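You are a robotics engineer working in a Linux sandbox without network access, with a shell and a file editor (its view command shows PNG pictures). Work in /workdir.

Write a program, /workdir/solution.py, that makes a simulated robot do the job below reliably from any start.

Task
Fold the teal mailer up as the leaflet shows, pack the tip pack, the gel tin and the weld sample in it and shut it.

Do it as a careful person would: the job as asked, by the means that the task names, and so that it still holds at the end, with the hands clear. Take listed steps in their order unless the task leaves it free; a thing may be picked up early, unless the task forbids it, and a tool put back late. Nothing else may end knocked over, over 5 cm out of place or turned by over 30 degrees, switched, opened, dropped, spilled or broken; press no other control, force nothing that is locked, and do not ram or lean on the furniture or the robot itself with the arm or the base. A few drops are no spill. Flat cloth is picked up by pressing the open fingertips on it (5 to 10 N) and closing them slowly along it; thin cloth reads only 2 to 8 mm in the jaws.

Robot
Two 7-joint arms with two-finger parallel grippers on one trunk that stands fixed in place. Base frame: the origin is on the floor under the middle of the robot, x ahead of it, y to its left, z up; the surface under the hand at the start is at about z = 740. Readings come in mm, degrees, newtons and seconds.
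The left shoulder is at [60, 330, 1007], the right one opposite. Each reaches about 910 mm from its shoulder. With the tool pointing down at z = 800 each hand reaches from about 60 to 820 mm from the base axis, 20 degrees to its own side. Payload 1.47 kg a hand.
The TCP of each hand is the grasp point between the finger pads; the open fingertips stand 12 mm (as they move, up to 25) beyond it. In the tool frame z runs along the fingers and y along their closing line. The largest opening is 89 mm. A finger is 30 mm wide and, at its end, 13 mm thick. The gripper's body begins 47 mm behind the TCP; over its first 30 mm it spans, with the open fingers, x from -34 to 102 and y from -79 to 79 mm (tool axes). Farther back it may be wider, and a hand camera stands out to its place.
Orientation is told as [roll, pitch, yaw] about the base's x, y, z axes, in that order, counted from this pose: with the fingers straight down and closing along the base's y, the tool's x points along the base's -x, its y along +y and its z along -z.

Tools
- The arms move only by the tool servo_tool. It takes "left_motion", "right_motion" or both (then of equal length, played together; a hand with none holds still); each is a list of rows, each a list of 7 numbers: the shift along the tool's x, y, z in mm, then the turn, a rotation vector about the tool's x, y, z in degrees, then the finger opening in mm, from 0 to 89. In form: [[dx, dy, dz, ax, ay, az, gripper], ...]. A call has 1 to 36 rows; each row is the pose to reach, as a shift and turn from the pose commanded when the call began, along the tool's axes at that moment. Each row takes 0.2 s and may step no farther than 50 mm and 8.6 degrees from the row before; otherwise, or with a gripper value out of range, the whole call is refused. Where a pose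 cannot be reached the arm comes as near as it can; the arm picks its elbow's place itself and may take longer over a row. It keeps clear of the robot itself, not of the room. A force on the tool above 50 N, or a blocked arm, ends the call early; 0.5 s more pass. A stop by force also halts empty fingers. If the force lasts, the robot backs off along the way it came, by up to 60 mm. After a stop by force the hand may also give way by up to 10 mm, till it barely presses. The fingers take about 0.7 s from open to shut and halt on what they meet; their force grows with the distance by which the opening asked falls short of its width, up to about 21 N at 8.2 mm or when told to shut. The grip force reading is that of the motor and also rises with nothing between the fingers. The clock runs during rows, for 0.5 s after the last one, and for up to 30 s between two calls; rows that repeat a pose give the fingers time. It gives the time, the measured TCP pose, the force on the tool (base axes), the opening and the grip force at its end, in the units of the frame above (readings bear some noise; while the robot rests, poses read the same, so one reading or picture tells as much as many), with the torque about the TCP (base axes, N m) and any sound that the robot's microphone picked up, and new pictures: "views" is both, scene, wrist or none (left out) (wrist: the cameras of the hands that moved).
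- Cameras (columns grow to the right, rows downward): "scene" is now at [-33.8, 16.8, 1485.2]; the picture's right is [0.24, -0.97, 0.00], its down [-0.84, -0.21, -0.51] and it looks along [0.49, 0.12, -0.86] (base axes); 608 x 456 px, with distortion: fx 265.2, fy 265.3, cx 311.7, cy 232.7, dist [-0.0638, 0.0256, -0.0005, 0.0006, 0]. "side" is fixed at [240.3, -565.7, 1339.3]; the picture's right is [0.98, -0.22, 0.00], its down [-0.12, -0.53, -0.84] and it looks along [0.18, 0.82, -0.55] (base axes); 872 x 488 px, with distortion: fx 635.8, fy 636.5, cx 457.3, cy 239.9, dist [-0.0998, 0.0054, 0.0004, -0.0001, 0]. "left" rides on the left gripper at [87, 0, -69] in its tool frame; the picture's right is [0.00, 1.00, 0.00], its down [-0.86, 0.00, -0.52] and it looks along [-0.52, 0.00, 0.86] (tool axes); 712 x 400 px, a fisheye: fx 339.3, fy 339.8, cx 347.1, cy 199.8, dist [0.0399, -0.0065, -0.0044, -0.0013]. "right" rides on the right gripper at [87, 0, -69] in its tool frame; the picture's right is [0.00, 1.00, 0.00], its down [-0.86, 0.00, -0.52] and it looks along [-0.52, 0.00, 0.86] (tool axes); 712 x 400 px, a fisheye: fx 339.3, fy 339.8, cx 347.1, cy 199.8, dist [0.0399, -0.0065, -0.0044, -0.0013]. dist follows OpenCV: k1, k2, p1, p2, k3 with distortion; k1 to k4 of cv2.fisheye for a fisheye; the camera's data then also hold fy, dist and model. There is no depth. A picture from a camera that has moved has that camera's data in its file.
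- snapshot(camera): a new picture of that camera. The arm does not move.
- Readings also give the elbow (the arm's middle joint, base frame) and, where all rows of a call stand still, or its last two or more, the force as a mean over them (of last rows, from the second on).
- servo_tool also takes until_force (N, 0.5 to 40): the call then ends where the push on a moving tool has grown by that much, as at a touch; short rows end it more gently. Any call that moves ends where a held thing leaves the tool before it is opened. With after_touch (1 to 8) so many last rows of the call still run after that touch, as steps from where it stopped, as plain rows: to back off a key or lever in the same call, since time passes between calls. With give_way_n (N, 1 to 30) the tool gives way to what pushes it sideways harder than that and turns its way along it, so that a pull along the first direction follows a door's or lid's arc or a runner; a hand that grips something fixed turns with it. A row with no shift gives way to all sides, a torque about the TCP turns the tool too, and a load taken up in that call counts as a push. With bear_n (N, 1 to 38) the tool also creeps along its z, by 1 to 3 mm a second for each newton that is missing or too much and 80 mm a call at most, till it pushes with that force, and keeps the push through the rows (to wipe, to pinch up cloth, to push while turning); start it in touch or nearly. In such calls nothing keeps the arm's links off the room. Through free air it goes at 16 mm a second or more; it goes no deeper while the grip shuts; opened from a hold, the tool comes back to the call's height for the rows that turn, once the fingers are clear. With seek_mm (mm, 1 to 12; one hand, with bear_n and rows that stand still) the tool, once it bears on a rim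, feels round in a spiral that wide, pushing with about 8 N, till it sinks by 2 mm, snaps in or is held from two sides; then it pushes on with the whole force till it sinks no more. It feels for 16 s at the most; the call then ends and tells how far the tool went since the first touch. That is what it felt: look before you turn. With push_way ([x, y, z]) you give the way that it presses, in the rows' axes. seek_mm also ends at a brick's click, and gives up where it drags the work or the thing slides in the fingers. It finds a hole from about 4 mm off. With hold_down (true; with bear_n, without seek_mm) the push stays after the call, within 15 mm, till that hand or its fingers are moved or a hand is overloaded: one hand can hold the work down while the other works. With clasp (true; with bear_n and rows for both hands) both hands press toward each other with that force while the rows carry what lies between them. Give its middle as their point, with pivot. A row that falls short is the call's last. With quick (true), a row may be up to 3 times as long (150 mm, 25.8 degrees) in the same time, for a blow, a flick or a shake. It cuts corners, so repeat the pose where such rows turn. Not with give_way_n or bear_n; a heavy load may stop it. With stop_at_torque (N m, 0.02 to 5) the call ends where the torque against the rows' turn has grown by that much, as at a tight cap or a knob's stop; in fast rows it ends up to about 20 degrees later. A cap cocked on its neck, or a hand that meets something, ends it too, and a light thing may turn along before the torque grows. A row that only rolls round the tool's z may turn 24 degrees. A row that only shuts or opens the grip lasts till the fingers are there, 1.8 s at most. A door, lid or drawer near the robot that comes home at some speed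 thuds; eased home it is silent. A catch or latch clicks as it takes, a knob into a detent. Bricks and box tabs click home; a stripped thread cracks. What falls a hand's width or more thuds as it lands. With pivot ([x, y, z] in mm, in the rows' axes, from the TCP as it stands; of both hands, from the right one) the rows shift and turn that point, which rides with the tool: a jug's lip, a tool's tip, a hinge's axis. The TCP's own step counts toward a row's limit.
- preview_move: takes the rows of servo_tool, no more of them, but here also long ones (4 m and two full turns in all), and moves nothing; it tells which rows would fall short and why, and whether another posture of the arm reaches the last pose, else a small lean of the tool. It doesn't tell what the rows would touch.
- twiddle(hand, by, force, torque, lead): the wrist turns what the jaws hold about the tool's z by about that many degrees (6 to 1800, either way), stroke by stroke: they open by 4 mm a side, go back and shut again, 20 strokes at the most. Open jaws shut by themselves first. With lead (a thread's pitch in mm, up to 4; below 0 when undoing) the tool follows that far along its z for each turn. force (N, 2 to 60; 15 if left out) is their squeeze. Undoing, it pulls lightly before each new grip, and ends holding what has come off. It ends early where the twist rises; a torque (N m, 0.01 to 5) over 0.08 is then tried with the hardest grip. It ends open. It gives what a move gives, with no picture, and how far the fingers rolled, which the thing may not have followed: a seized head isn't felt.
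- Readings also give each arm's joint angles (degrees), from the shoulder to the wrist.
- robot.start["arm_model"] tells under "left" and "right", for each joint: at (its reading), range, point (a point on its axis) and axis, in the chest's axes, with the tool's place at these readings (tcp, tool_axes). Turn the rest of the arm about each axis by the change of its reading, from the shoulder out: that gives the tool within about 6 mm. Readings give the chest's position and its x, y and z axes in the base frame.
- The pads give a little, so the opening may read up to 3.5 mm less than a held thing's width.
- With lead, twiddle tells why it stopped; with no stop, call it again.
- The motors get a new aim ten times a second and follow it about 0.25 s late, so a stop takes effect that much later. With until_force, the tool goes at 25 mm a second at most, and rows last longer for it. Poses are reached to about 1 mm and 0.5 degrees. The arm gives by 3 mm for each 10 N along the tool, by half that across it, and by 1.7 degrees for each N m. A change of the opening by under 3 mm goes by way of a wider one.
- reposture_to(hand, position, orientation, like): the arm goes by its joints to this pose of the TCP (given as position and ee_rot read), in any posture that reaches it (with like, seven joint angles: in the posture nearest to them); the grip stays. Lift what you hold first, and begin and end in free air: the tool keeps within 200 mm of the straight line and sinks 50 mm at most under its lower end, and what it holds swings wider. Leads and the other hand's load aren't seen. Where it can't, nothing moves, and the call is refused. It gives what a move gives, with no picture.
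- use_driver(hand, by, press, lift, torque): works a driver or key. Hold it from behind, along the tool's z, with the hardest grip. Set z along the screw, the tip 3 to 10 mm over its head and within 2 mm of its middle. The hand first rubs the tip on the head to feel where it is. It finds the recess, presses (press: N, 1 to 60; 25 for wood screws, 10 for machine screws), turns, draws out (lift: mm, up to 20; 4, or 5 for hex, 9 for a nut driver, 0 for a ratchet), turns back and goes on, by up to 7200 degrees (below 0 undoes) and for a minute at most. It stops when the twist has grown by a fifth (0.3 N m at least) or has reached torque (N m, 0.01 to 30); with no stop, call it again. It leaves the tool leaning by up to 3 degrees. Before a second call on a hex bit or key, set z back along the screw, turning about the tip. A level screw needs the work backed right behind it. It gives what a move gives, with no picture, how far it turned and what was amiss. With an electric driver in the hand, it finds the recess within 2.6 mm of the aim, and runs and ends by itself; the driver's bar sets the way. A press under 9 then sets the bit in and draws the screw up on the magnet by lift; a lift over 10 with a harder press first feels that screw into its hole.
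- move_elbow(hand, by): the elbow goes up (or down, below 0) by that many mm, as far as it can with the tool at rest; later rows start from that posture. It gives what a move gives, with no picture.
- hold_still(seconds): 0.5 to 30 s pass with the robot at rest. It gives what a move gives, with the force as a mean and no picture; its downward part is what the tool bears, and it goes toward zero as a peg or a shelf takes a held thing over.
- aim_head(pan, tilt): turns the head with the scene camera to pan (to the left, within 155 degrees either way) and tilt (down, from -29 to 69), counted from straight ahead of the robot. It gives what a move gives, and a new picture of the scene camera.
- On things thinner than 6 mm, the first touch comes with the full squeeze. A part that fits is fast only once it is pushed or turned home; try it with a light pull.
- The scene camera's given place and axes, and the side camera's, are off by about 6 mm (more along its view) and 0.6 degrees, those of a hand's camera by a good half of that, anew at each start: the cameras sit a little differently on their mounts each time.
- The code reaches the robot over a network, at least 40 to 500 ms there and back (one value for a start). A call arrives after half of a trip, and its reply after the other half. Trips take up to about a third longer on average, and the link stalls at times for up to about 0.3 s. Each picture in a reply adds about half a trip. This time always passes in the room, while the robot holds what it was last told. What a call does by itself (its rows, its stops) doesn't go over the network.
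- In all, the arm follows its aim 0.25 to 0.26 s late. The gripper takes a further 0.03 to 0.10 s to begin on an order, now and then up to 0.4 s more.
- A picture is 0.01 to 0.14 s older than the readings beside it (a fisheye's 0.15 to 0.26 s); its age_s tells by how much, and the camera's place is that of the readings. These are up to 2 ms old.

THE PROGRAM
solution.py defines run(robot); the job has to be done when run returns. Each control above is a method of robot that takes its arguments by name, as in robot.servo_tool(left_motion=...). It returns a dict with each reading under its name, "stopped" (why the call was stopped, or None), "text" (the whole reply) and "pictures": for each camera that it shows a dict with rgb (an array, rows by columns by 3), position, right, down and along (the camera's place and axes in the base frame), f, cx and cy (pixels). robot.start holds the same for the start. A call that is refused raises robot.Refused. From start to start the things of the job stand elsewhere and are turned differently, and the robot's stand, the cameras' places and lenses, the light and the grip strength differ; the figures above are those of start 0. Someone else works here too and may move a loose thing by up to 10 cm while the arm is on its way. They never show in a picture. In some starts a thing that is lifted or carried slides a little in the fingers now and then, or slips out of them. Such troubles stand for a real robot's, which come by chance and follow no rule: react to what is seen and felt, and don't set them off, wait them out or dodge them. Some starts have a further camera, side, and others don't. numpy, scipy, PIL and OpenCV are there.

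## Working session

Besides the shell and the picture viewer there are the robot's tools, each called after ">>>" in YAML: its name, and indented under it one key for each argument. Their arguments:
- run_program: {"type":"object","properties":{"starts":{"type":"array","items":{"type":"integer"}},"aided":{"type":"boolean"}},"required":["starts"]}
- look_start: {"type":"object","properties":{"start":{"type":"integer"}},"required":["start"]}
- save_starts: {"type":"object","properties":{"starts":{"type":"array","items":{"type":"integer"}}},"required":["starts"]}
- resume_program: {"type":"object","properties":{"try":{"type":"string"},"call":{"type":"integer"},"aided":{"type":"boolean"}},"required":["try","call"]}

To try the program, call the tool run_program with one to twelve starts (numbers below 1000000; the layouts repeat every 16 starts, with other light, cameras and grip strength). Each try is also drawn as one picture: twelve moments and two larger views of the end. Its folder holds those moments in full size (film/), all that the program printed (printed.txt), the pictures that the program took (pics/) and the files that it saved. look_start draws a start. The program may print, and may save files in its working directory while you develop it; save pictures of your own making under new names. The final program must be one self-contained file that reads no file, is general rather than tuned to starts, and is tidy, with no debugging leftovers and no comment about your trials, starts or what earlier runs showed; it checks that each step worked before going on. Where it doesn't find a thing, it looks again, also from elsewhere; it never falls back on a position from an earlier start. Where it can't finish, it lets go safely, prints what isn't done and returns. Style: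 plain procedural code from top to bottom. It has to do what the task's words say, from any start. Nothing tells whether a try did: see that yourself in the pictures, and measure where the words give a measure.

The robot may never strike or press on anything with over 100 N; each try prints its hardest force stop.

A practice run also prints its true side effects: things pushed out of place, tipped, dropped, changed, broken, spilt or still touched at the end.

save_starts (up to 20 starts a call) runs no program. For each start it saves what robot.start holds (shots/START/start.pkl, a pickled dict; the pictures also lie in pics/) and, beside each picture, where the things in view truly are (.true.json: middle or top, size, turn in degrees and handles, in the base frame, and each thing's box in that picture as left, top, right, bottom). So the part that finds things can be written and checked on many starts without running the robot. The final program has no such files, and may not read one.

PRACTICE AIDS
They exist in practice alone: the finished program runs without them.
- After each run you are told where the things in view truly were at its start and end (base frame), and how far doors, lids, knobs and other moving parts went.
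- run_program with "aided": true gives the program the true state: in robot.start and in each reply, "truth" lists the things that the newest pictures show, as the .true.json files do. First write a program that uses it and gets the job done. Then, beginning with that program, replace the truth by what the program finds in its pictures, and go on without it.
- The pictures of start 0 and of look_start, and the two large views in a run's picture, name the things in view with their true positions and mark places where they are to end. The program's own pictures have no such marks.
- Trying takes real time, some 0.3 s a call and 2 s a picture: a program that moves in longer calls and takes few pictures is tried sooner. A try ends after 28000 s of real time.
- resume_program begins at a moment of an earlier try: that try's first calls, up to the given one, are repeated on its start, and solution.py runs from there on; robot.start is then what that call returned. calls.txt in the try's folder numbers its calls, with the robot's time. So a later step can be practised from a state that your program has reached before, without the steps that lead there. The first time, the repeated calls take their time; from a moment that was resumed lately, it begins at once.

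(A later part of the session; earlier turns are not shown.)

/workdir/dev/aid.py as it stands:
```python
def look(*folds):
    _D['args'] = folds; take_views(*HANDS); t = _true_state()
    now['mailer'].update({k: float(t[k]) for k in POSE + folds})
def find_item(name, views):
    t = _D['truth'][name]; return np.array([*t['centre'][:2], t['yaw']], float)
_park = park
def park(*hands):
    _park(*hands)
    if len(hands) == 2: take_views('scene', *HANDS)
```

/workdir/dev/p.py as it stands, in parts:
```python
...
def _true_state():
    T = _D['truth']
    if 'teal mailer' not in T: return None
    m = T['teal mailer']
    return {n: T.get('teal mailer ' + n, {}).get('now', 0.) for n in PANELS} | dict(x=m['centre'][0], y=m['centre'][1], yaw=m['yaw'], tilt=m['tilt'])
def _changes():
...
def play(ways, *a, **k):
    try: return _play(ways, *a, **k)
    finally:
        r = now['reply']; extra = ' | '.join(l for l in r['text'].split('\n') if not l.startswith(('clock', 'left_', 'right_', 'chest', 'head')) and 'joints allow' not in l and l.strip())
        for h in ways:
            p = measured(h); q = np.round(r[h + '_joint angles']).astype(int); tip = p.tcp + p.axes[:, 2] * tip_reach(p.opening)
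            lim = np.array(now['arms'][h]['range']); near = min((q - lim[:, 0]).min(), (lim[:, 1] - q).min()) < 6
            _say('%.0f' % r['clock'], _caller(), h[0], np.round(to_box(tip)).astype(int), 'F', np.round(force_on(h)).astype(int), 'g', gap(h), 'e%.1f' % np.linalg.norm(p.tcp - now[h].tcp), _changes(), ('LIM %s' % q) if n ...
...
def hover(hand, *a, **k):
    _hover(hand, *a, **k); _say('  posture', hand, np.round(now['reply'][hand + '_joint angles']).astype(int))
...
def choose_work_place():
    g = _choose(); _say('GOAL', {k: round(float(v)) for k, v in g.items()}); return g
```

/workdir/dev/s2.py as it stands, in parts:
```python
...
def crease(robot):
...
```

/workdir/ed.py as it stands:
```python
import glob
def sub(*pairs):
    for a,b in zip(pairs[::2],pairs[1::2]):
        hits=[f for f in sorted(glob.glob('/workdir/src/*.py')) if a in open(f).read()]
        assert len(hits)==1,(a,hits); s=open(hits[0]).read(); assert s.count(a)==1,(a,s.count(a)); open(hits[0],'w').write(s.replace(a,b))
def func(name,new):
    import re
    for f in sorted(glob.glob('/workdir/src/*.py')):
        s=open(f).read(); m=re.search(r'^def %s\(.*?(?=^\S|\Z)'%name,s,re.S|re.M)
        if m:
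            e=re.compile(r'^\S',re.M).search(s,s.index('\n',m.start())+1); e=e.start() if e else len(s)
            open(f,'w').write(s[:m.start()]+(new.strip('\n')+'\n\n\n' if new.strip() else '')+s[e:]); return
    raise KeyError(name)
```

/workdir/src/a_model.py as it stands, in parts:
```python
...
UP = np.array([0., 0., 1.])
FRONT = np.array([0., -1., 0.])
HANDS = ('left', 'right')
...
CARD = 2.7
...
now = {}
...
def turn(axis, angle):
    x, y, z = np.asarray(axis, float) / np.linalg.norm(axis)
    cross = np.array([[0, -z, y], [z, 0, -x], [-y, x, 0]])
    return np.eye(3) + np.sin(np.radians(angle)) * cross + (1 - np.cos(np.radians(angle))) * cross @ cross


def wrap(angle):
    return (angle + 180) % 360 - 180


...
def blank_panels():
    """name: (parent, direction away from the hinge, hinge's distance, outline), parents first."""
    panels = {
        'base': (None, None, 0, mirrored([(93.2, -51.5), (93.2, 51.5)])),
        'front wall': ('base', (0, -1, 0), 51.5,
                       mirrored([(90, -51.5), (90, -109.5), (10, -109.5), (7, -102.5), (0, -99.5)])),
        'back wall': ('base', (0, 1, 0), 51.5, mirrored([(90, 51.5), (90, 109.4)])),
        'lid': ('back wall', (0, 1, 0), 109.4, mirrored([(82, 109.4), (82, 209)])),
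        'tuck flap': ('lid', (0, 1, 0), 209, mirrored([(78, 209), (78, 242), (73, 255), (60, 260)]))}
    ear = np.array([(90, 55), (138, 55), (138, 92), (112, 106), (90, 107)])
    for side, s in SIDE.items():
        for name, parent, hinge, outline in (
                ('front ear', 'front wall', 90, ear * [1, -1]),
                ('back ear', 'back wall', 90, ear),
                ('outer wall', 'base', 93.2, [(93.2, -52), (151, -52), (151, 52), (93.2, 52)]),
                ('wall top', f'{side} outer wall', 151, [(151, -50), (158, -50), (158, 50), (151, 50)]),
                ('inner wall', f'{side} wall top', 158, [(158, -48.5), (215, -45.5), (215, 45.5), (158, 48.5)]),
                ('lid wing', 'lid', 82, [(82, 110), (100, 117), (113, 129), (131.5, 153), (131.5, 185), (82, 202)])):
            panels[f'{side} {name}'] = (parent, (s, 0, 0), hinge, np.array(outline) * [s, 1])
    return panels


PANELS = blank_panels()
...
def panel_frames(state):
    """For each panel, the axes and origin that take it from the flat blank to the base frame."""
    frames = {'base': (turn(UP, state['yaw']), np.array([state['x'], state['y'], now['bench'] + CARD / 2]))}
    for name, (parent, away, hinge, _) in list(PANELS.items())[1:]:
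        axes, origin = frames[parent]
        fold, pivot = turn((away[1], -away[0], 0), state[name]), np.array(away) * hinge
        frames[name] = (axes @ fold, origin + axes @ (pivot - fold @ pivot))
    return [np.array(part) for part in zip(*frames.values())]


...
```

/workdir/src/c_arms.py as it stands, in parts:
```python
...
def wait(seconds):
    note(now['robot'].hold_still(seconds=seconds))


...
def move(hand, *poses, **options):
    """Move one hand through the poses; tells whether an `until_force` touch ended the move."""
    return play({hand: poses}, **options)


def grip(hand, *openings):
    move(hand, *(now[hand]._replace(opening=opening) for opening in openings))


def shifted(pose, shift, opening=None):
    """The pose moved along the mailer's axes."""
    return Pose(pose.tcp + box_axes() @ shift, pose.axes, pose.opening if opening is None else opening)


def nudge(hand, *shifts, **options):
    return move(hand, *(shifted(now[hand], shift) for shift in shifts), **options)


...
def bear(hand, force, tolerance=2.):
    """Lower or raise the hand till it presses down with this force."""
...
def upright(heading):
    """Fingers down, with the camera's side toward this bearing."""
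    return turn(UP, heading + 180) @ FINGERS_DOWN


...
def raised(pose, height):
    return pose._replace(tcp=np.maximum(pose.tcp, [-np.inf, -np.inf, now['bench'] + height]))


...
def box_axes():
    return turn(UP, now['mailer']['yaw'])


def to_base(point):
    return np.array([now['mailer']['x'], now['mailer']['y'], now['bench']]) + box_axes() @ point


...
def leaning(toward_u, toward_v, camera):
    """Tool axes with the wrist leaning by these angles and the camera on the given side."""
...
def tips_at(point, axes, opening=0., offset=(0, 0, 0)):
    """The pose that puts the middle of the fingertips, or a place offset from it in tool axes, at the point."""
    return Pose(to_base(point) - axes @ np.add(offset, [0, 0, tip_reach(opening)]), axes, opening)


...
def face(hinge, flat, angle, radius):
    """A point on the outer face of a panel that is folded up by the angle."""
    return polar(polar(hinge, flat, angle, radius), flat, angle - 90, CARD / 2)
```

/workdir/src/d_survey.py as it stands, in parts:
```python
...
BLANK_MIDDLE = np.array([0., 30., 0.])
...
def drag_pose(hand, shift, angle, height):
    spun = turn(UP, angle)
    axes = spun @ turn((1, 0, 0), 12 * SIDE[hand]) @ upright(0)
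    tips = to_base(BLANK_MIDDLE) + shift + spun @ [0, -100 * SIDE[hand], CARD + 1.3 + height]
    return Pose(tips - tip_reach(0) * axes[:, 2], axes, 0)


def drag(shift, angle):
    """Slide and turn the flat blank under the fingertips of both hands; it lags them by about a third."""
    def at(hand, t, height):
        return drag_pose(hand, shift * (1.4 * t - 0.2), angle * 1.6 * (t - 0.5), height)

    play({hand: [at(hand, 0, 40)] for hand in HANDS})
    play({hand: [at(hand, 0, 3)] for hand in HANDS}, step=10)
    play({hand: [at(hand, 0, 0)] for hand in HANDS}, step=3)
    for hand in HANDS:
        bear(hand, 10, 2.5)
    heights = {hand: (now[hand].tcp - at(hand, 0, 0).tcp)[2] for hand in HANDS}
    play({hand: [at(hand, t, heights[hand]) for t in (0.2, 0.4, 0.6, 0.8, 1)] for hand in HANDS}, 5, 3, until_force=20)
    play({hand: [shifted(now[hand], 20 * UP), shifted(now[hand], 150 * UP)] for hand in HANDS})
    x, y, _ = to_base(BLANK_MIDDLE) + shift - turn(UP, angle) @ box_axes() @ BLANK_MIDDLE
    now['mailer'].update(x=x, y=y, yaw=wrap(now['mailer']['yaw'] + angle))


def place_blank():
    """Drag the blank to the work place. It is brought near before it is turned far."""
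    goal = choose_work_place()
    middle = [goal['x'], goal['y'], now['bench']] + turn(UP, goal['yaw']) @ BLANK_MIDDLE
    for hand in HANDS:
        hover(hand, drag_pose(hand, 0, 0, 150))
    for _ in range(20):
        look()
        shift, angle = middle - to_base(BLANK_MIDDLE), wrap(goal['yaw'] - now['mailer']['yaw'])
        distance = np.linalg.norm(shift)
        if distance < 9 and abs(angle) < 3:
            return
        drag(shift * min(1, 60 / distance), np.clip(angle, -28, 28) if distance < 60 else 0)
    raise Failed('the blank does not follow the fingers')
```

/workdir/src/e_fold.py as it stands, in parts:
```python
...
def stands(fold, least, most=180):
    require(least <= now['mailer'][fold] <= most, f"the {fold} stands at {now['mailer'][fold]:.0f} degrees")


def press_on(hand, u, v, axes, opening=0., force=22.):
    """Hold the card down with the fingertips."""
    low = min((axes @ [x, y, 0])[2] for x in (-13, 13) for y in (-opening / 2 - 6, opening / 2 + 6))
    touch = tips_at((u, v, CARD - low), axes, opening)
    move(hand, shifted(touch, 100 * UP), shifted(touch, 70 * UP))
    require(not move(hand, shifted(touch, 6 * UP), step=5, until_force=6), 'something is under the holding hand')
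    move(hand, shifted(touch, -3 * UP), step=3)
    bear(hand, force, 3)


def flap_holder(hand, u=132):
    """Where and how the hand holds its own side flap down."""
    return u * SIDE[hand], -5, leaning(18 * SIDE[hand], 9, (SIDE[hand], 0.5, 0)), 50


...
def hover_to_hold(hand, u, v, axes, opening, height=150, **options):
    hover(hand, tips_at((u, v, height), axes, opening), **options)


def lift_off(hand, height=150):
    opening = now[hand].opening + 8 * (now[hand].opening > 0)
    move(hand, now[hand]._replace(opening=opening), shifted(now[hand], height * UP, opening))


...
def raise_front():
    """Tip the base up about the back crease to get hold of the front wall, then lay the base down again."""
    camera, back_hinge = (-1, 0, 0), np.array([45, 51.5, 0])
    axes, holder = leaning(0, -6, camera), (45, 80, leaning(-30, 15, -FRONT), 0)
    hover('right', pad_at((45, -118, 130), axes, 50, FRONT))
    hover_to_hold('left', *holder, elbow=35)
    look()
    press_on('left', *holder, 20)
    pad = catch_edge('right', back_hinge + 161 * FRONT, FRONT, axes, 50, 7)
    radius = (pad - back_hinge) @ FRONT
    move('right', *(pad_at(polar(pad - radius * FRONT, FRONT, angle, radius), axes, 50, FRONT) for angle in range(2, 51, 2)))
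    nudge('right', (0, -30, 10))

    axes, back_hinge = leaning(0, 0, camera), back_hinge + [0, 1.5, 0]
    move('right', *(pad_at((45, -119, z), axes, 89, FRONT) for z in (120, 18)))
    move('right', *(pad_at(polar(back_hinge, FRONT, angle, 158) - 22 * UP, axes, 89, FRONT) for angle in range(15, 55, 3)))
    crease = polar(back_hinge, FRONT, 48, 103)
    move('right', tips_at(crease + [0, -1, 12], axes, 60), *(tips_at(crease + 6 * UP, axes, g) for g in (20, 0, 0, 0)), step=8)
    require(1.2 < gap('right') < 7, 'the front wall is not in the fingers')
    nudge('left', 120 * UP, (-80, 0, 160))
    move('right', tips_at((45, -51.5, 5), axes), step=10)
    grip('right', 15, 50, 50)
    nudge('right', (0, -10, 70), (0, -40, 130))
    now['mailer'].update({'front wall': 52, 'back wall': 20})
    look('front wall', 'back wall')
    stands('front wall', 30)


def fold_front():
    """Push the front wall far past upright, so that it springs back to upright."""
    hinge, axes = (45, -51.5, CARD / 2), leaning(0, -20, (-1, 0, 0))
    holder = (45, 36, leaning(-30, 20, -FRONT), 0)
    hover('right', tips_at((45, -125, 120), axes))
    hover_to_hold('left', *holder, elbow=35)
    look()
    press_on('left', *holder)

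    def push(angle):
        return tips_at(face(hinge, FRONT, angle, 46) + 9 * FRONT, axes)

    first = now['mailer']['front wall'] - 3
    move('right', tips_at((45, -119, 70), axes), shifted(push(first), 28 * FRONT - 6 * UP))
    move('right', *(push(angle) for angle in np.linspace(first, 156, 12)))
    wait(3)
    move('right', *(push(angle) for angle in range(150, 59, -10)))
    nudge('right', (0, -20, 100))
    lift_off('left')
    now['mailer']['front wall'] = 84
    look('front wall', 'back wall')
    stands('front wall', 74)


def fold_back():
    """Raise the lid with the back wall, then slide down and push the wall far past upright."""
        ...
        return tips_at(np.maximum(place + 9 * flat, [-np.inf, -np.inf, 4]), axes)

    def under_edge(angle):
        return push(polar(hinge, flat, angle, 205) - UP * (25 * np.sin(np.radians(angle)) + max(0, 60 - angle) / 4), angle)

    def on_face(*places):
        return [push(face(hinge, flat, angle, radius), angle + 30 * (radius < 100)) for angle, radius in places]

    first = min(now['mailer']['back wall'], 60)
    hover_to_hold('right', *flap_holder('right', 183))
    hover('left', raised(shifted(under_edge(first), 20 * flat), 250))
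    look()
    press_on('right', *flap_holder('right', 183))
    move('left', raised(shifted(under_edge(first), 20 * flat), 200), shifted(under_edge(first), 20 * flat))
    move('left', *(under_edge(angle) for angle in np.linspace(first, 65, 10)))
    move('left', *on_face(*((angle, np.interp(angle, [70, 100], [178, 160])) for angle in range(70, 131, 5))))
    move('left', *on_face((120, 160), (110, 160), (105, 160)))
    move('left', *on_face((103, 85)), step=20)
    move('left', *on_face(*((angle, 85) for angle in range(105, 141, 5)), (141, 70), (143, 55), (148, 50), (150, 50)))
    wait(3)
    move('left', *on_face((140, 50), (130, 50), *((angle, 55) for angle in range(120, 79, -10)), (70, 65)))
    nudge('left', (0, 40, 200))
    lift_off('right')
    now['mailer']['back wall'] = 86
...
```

```bash
cd /workdir && python3 - <<'E'
from ed import *
sub("""'base': (None, None, 0, mirrored""","""'base': (None, (0, -1, 0), -51.5, mirrored""")
sub('''    """name: (parent, direction away from the hinge, hinge's distance, outline), parents first."""''',
'''    """name: (parent, direction away from the hinge, hinge's distance, outline), parents first.

    The base has a hinge too: the lid's weight can tip it up about the back crease.
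    """''')
sub("""    frames = {'base': (turn(UP, state['yaw']), np.array([state['x'], state['y'], now['bench'] + CARD / 2]))}
    for name, (parent, away, hinge, _) in list(PANELS.items())[1:]:""","""    frames = {None: (turn(UP, state['yaw']), np.array([state['x'], state['y'], now['bench'] + CARD / 2]))}
    for name, (parent, away, hinge, _) in PANELS.items():""")
sub("return [np.array(part) for part in zip(*frames.values())]","return [np.array(part[1:]) for part in zip(*frames.values())]")
func('drag','''
def drag(shift, angle):
    """Slide and turn the flat blank under the fingertips of both hands, which it follows with some lag."""
    def at(hand, t, height):
        return drag_pose(hand, shift * (1.3 * t - 0.15), angle * 1.4 * (t - 0.5), height)

    play({hand: [at(hand, 0, 40)] for hand in HANDS})
    play({hand: [at(hand, 0, 3)] for hand in HANDS}, step=10)
    play({hand: [at(hand, 0, 0)] for hand in HANDS}, step=3)
    for t in (0, 1 / 3, 2 / 3):
        for hand in HANDS:
            bear(hand, 6)
        goals = {hand: [at(hand, t + 1 / 3, (now[hand].tcp - at(hand, t, 0).tcp)[2])] for hand in HANDS}
        for _ in range(4):
            if not play(goals, step=2, spin=1.2, until_force=12):
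                break
    play({hand: [shifted(now[hand], 20 * UP), shifted(now[hand], 150 * UP)] for hand in HANDS})
    x, y, _ = to_base(BLANK_MIDDLE) + shift - turn(UP, angle) @ box_axes() @ BLANK_MIDDLE
    now['mailer'].update(x=x, y=y, yaw=wrap(now['mailer']['yaw'] + angle))
''')
sub("    goal = choose_work_place()\n","    goal = now['work place'] = choose_work_place()\n")
sub("if distance < 9 and abs(angle) < 3:","if distance < 16 and abs(angle) < 5:")
sub("drag(shift * min(1, 60 / distance), np.clip(angle, -28, 28) if distance < 60 else 0)","drag(shift * min(1, 70 / distance), np.clip(angle, -32, 32) if distance < 70 else 0)")
sub("""    move('right', tips_at((45, -51.5, 5), axes), step=10)
    grip('right', 15, 50, 50)
    nudge('right', (0, -10, 70), (0, -40, 130))
    now['mailer'].update({'front wall': 52, 'back wall': 20})
    look('front wall', 'back wall')
""","""    now['mailer'].update({'front wall': 44, 'back wall': 19}, **now['work place'])
    move('right', *(tips_at((45, -66, z), leaning(0, 0, camera)) for z in (25, 5)), step=8, spin=2)
    grip('right', 15, 50, 50)
    nudge('right', (0, -10, 70), (0, -20, 130))
    look('base', 'front wall', 'back wall')
""")
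sub('''then lay the base down again."""''','''then lay it down at the work place."""''')
func('fold_front','''
def fold_front():
    """Push the front wall far past upright, so that it springs back to upright."""
    hinge, holder = (60, -51.5, CARD / 2), (-54, 33, leaning(0, 20, -FRONT), 40)

    def push(angle):
        axes = leaning(0, np.interp(angle, [60, 120], [0, -10]), (-1, 0, 0))
        return tips_at(face(hinge, FRONT, angle, 46) + np.interp(angle, [40, 90], [18, 9]) * FRONT, axes)

    hover_to_hold('left', *holder, elbow=35)
    hover('right', shifted(push(45), (0, -15, 95)))
    look('base', 'front wall', 'back wall')
    press_on('left', *holder)
    look('front wall')
    first = now['mailer']['front wall'] - 3
    move('right', *(shifted(push(first), (0, -18, z)) for z in (50, -4)))
    move('right', *(push(angle) for angle in np.linspace(first, 156, 12)))
    wait(3)
    move('right', *(push(angle) for angle in range(150, 59, -10)))
    nudge('right', (0, -15, 100))
    lift_off('left')
    now['mailer']['front wall'] = 84
    look('base', 'front wall', 'back wall')
    stands('front wall', 74)
''')
sub("""    first = min(now['mailer']['back wall'], 60)
    hover_to_hold('right', *flap_holder('right', 183))
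    hover('left', raised(shifted(under_edge(first), 20 * flat), 250))
    look()
    press_on('right', *flap_holder('right', 183))
""","""    hover_to_hold('right', *flap_holder('right', 183))
    hover('left', raised(shifted(under_edge(20), 20 * flat), 280))
    look('base', 'back wall')
    press_on('right', *flap_holder('right', 183))
    look('back wall', 'lid')
    first = min(now['mailer']['back wall'], 60)
""")
sub("""    bear(hand, force, 3)
""","""    bear(hand, force, 3)
    now['mailer']['base'] = 0
""")
s=open('dev/p.py').read()
s=s.replace("""dict(x=m['centre'][0], y=m['centre'][1], yaw=m['yaw'], tilt=m['tilt'])""","""dict(x=m['centre'][0] + np.sin(np.radians(m['yaw'])) * k, y=m['centre'][1] - np.cos(np.radians(m['yaw'])) * k, yaw=m['yaw'], base=m['tilt'])""").replace("    m = T['teal mailer']\n","    m = T['teal mailer']; k = 51.5 * (1 - np.cos(np.radians(m['tilt'])))\n")
open('dev/p.py','w').write(s)
E
cat > lg2 <<'E'
#!/bin/bash
# lg2 RUN START FROM [TO] : compact log of one try between checkpoints
d=$(ls -d /workdir/runs/$(printf %03d $1)_start$2); sed -n "/${3:-.}/,/${4:-zzzz}/p" $d/log.txt | grep -v "hover<hover\|travel<hover .*[0-9] *$\|settle<" | sed -e "s/'//g; s/right /R /g; s/left /L /g; s/ wall//g; s/front/fr/g; s/back/bk/g; s/<achieve//; s/: /:/g; s/  */ /g; s/\[ /[/g; s/the force on the tool//; s/; the commanded.*//" | cut -c1-${W:-170}
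E
chmod +x lg2; ./mk p.py aid.py
```

```text
(no output)
```

>>> run_program:
  starts: [32,34,35]
  aided: true

```text
start 32: the program ran to its end; ended at 581 s after 354 calls; force stops 0; side effects: none; picture: runs/061_start32/film.png
truly, at the start (base frame, mm): teal mailer middle [403.0, 233.0, 741.0], turned -86.0 degrees; tip pack middle [325.0, -50.0, 748.0], turned 165.0 degrees; teal mailer inside top [407.0, 234.0, 743.0], turned -86.0 degrees; gel tin middle [529.0, 3.0, 749.0], turned -124.0 degrees; weld sample middle [588.0, -79.0, 749.0], turned 147.0 degrees; teal mailer front wall middle [323.0, 228.0, 741.0], turned to 0.0 degrees (shut 90.0, open 0.0); teal mailer right inner wall middle [416.0, 48.0, 741.0], turned to -0.0 degrees (shut 90.0, open 0.0); teal mailer left outer wall middle [394.0, 356.0, 741.0], turned to -0.0 degrees (shut 90.0, open 0.0); teal mailer left front ear middle [316.0, 340.0, 741.0], turned to -0.0 degrees (shut 90.0, open 0.0); teal mailer back wall middle [483.0, 239.0, 741.0], turned to -0.0 degrees (shut 90.0, open 0.0); teal mailer left wall top middle [392.0, 388.0, 741.0], turned to -0.0 degrees (shut 90.0, open 0.0); teal mailer left back ear middle [474.0, 351.0, 741.0], turned to 0.0 degrees (shut 90.0, open 0.0); teal mailer right wall top middle [414.0, 79.0, 741.0], turned to -0.0 degrees (shut 90.0, open 0.0); teal mailer left inner wall middle [389.0, 419.0, 741.0], turned to -0.0 degrees (shut 90.0, open 0.0); teal mailer right front ear middle [332.0, 116.0, 741.0], turned to -0.0 degrees (shut 90.0, open 0.0); teal mailer right outer wall middle [412.0, 111.0, 741.0], turned to -0.0 degrees (shut 90.0, open 0.0)
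truly, at the end (base frame, mm): teal mailer middle [384.0, 248.0, 741.0], turned -106.0 degrees; tip pack middle [325.0, -50.0, 748.0], turned 165.0 degrees; teal mailer inside top [388.0, 247.0, 743.0], turned -106.0 degrees; gel tin middle [529.0, 3.0, 749.0], turned -124.0 degrees; weld sample middle [588.0, -79.0, 749.0], turned 147.0 degrees; teal mailer right lid wing middle [427.0, 129.0, 848.0], turned to -3.6 degrees (shut 90.0, open 0.0); teal mailer right front ear middle [324.0, 165.0, 772.0], turned to 72.8 degrees (shut 90.0, open 0.0); teal mailer right back ear middle [393.0, 148.0, 773.0], turned to 79.9 degrees (shut 90.0, open 0.0); teal mailer right wall top middle [342.0, 99.0, 742.0], turned to 0.2 degrees (shut 90.0, open 0.0); teal mailer right outer wall middle [351.0, 130.0, 742.0], turned to 0.0 degrees (shut 90.0, open 0.0); teal mailer tuck flap middle [465.0, 226.0, 922.0], turned to 1.5 degrees (shut 90.0, open 0.0); teal mailer right inner wall middle [334.0, 69.0, 742.0], turned to 0.3 degrees (shut 90.0, open 0.0); teal mailer lid middle [453.0, 229.0, 848.0], turned to 1.4 degrees (shut 90.0, open 0.0); teal mailer left lid wing middle [481.0, 328.0, 848.0], turned to 0.1 degrees (shut 90.0, open 0.0); teal mailer front wall middle [330.0, 263.0, 770.0], turned to 80.8 degrees (shut 90.0, open 0.0); teal mailer back wall middle [439.0, 233.0, 770.0], turned to 78.6 degrees (shut 90.0, open 0.0)
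truly, parts that move: teal mailer front wall turns from 90 (shut) to 0 (open) degrees: 0 at the start, 0 to 141.9 on the way, 80.8 at the end; teal mailer right inner wall turns from 90 (shut) to 0 (open) degrees: -0 at the start, -0 to 0.5 on the way, 0.3 at the end; teal mailer left outer wall turns from 90 (shut) to 0 (open) degrees: -0 at the start, -0 to 0.8 on the way, 0 at the end; teal mailer left front ear turns from 90 (shut) to 0 (open) degrees: -0 at the start, -14.8 to 149.7 on the way, 84.2 at the end; teal mailer back wall turns from 90 (shut) to 0 (open) degrees: -0 at the start, -0 to 140.8 on the way, 78.6 at the end; teal mailer left wall top turns from 90 (shut) to 0 (open) degrees: -0 at the start, -0 to 0.1 on the way, 0 at the end; teal mailer left back ear turns from 90 (shut) to 0 (open) degrees: 0 at the start, -9.5 to 141.9 on the way, 79.6 at the end; teal mailer right wall top turns from 90 (shut) to 0 (open) degrees: -0 at the start, -0.4 to 0.2 on the way, 0.2 at the end
Not done: the back wall stands at 79 degrees.

start 34: the program ran to its end; ended at 584 s after 388 calls; force stops 0; side effects: none; picture: runs/061_start34/film.png
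truly, at the start (base frame, mm): teal mailer middle [339.0, 164.0, 741.0], turned -103.0 degrees; tip pack middle [440.0, -152.0, 748.0], turned 7.0 degrees; teal mailer inside top [343.0, 163.0, 743.0], turned -103.0 degrees; gel tin middle [531.0, -38.0, 749.0], turned 91.0 degrees; weld sample middle [264.0, -149.0, 749.0], turned 100.0 degrees; teal mailer left back ear middle [441.0, 256.0, 741.0], turned to 0.0 degrees (shut 90.0, open 0.0); teal mailer left lid wing middle [518.0, 229.0, 741.0], turned to 0.0 degrees (shut 90.0, open 0.0); teal mailer left wall top middle [373.0, 315.0, 741.0], turned to -0.0 degrees (shut 90.0, open 0.0); teal mailer left inner wall middle [380.0, 345.0, 741.0], turned to -0.0 degrees (shut 90.0, open 0.0); teal mailer left outer wall middle [366.0, 283.0, 741.0], turned to -0.0 degrees (shut 90.0, open 0.0); teal mailer lid middle [495.0, 129.0, 741.0], turned to -0.0 degrees (shut 90.0, open 0.0); teal mailer back wall middle [418.0, 146.0, 741.0], turned to -0.0 degrees (shut 90.0, open 0.0); teal mailer tuck flap middle [568.0, 112.0, 741.0], turned to -0.0 degrees (shut 90.0, open 0.0); teal mailer left front ear middle [287.0, 291.0, 741.0], turned to -0.0 degrees (shut 90.0, open 0.0); leaflet middle [762.0, 166.0, 873.0], turned -93.0 degrees; teal mailer right inner wall middle [298.0, -18.0, 741.0], turned to -0.0 degrees (shut 90.0, open 0.0)
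truly, at the end (base frame, mm): teal mailer middle [389.0, 234.0, 742.0], turned -108.0 degrees; tip pack middle [440.0, -152.0, 748.0], turned 7.0 degrees; teal mailer inside top [392.0, 232.0, 743.0], turned -108.0 degrees; gel tin middle [531.0, -38.0, 749.0], turned 91.0 degrees; weld sample middle [264.0, -149.0, 749.0], turned 100.0 degrees; teal mailer right lid wing middle [425.0, 113.0, 848.0], turned to -0.6 degrees (shut 90.0, open 0.0); teal mailer right front ear middle [328.0, 156.0, 772.0], turned to 82.1 degrees (shut 90.0, open 0.0); teal mailer right back ear middle [392.0, 133.0, 773.0], turned to 79.8 degrees (shut 90.0, open 0.0); teal mailer tuck flap middle [470.0, 206.0, 921.0], turned to 1.5 degrees (shut 90.0, open 0.0); teal mailer right outer wall middle [350.0, 117.0, 742.0], turned to -0.0 degrees (shut 90.0, open 0.0); teal mailer right wall top middle [340.0, 87.0, 742.0], turned to 0.1 degrees (shut 90.0, open 0.0); teal mailer lid middle [457.0, 211.0, 847.0], turned to 1.4 degrees (shut 90.0, open 0.0); teal mailer right inner wall middle [330.0, 57.0, 742.0], turned to 0.2 degrees (shut 90.0, open 0.0); teal mailer left lid wing middle [490.0, 308.0, 848.0], turned to 0.1 degrees (shut 90.0, open 0.0); teal mailer front wall middle [336.0, 251.0, 770.0], turned to 81.9 degrees (shut 90.0, open 0.0); teal mailer back wall middle [443.0, 215.0, 770.0], turned to 78.1 degrees (shut 90.0, open 0.0)
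truly, parts that move: teal mailer left back ear turns from 90 (shut) to 0 (open) degrees: 0 at the start, -8.5 to 141.7 on the way, 79.1 at the end; teal mailer left lid wing turns from 90 (shut) to 0 (open) degrees: 0 at the start, 0 to 0.1 on the way, 0.1 at the end; teal mailer left wall top turns from 90 (shut) to 0 (open) degrees: -0 at the start, -0 to 0.1 on the way, 0 at the end; teal mailer left inner wall turns from 90 (shut) to 0 (open) degrees: -0 at the start, -0 to -0 on the way, -0 at the end; teal mailer left outer wall turns from 90 (shut) to 0 (open) degrees: -0 at the start, -0 to 0.6 on the way, 0.1 at the end; teal mailer lid turns from 90 (shut) to 0 (open) degrees: -0 at the start, -0.1 to 10.7 on the way, 1.4 at the end; teal mailer back wall turns from 90 (shut) to 0 (open) degrees: -0 at the start, -0 to 140.3 on the way, 78.1 at the end; teal mailer tuck flap turns from 90 (shut) to 0 (open) degrees: -0 at the start, -0 to 3.1 on the way, 1.5 at the end
Not done: the back wall stands at 78 degrees.

start 35: the program ran to its end; ended at 670 s after 399 calls; force stops 0; side effects: none; picture: runs/061_start35/film.png
truly, at the start (base frame, mm): teal mailer middle [418.0, 141.0, 741.0], turned -127.0 degrees; tip pack middle [567.0, -114.0, 748.0], turned -78.0 degrees; teal mailer inside top [422.0, 139.0, 743.0], turned -127.0 degrees; gel tin middle [341.0, -183.0, 749.0], turned 98.0 degrees; weld sample middle [468.0, -142.0, 749.0], turned -24.0 degrees; teal mailer front wall middle [355.0, 190.0, 741.0], turned to 0.0 degrees (shut 90.0, open 0.0); teal mailer back wall middle [483.0, 92.0, 741.0], turned to -0.0 degrees (shut 90.0, open 0.0); teal mailer left outer wall middle [493.0, 239.0, 741.0], turned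 to -0.0 degrees (shut 90.0, open 0.0); teal mailer left back ear middle [550.0, 183.0, 741.0], turned to 0.0 degrees (shut 90.0, open 0.0); teal mailer left front ear middle [424.0, 279.0, 741.0], turned to -0.0 degrees (shut 90.0, open 0.0); teal mailer left wall top middle [513.0, 264.0, 741.0], turned to -0.0 degrees (shut 90.0, open 0.0); teal mailer right outer wall middle [344.0, 44.0, 741.0], turned to -0.0 degrees (shut 90.0, open 0.0); teal mailer right back ear middle [413.0, 4.0, 741.0], turned to 0.0 degrees (shut 90.0, open 0.0); teal mailer right front ear middle [287.0, 100.0, 741.0], turned to -0.0 degrees (shut 90.0, open 0.0); teal mailer lid middle [545.0, 45.0, 741.0], turned to -0.0 degrees (shut 90.0, open 0.0); teal mailer left inner wall middle [532.0, 289.0, 741.0], turned to -0.0 degrees (shut 90.0, open 0.0)
truly, at the end (base frame, mm): teal mailer middle [428.0, 254.0, 742.0], turned -104.0 degrees; tip pack middle [567.0, -114.0, 748.0], turned -78.0 degrees; teal mailer inside top [432.0, 253.0, 743.0], turned -104.0 degrees; gel tin middle [341.0, -183.0, 749.0], turned 98.0 degrees; weld sample middle [468.0, -142.0, 749.0], turned -24.0 degrees; teal mailer right lid wing middle [473.0, 136.0, 848.0], turned to 0.0 degrees (shut 90.0, open 0.0); teal mailer right front ear middle [372.0, 172.0, 772.0], turned to 80.7 degrees (shut 90.0, open 0.0); teal mailer right back ear middle [439.0, 154.0, 773.0], turned to 80.1 degrees (shut 90.0, open 0.0); teal mailer tuck flap middle [511.0, 233.0, 921.0], turned to 1.5 degrees (shut 90.0, open 0.0); teal mailer right wall top middle [390.0, 104.0, 741.0], turned to -0.0 degrees (shut 90.0, open 0.0); teal mailer right outer wall middle [398.0, 135.0, 742.0], turned to -0.0 degrees (shut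 90.0, open 0.0); teal mailer lid middle [498.0, 236.0, 847.0], turned to 1.4 degrees (shut 90.0, open 0.0); teal mailer right inner wall middle [382.0, 74.0, 742.0], turned to 0.4 degrees (shut 90.0, open 0.0); teal mailer left lid wing middle [524.0, 336.0, 848.0], turned to 0.1 degrees (shut 90.0, open 0.0); teal mailer front wall middle [374.0, 268.0, 770.0], turned to 81.1 degrees (shut 90.0, open 0.0); teal mailer back wall middle [484.0, 240.0, 770.0], turned to 78.2 degrees (shut 90.0, open 0.0)
truly, parts that move: teal mailer front wall turns from 90 (shut) to 0 (open) degrees: 0 at the start, 0 to 142.4 on the way, 81.1 at the end; teal mailer back wall turns from 90 (shut) to 0 (open) degrees: -0 at the start, -0 to 139.7 on the way, 78.2 at the end; teal mailer left outer wall turns from 90 (shut) to 0 (open) degrees: -0 at the start, -0 to 0.6 on the way, 0.1 at the end; teal mailer left back ear turns from 90 (shut) to 0 (open) degrees: 0 at the start, -7.3 to 142.3 on the way, 79.8 at the end; teal mailer left front ear turns from 90 (shut) to 0 (open) degrees: -0 at the start, -16.5 to 145.4 on the way, 82.7 at the end; teal mailer left wall top turns from 90 (shut) to 0 (open) degrees: -0 at the start, -0 to -0 on the way, -0 at the end; teal mailer right outer wall turns from 90 (shut) to 0 (open) degrees: -0 at the start, -0.5 to 1.3 on the way, -0 at the end; teal mailer right back ear turns from 90 (shut) to 0 (open) degrees: 0 at the start, -7.3 to 143.1 on the way, 80.1 at the end
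Not done: the back wall stands at 78 degrees.
```

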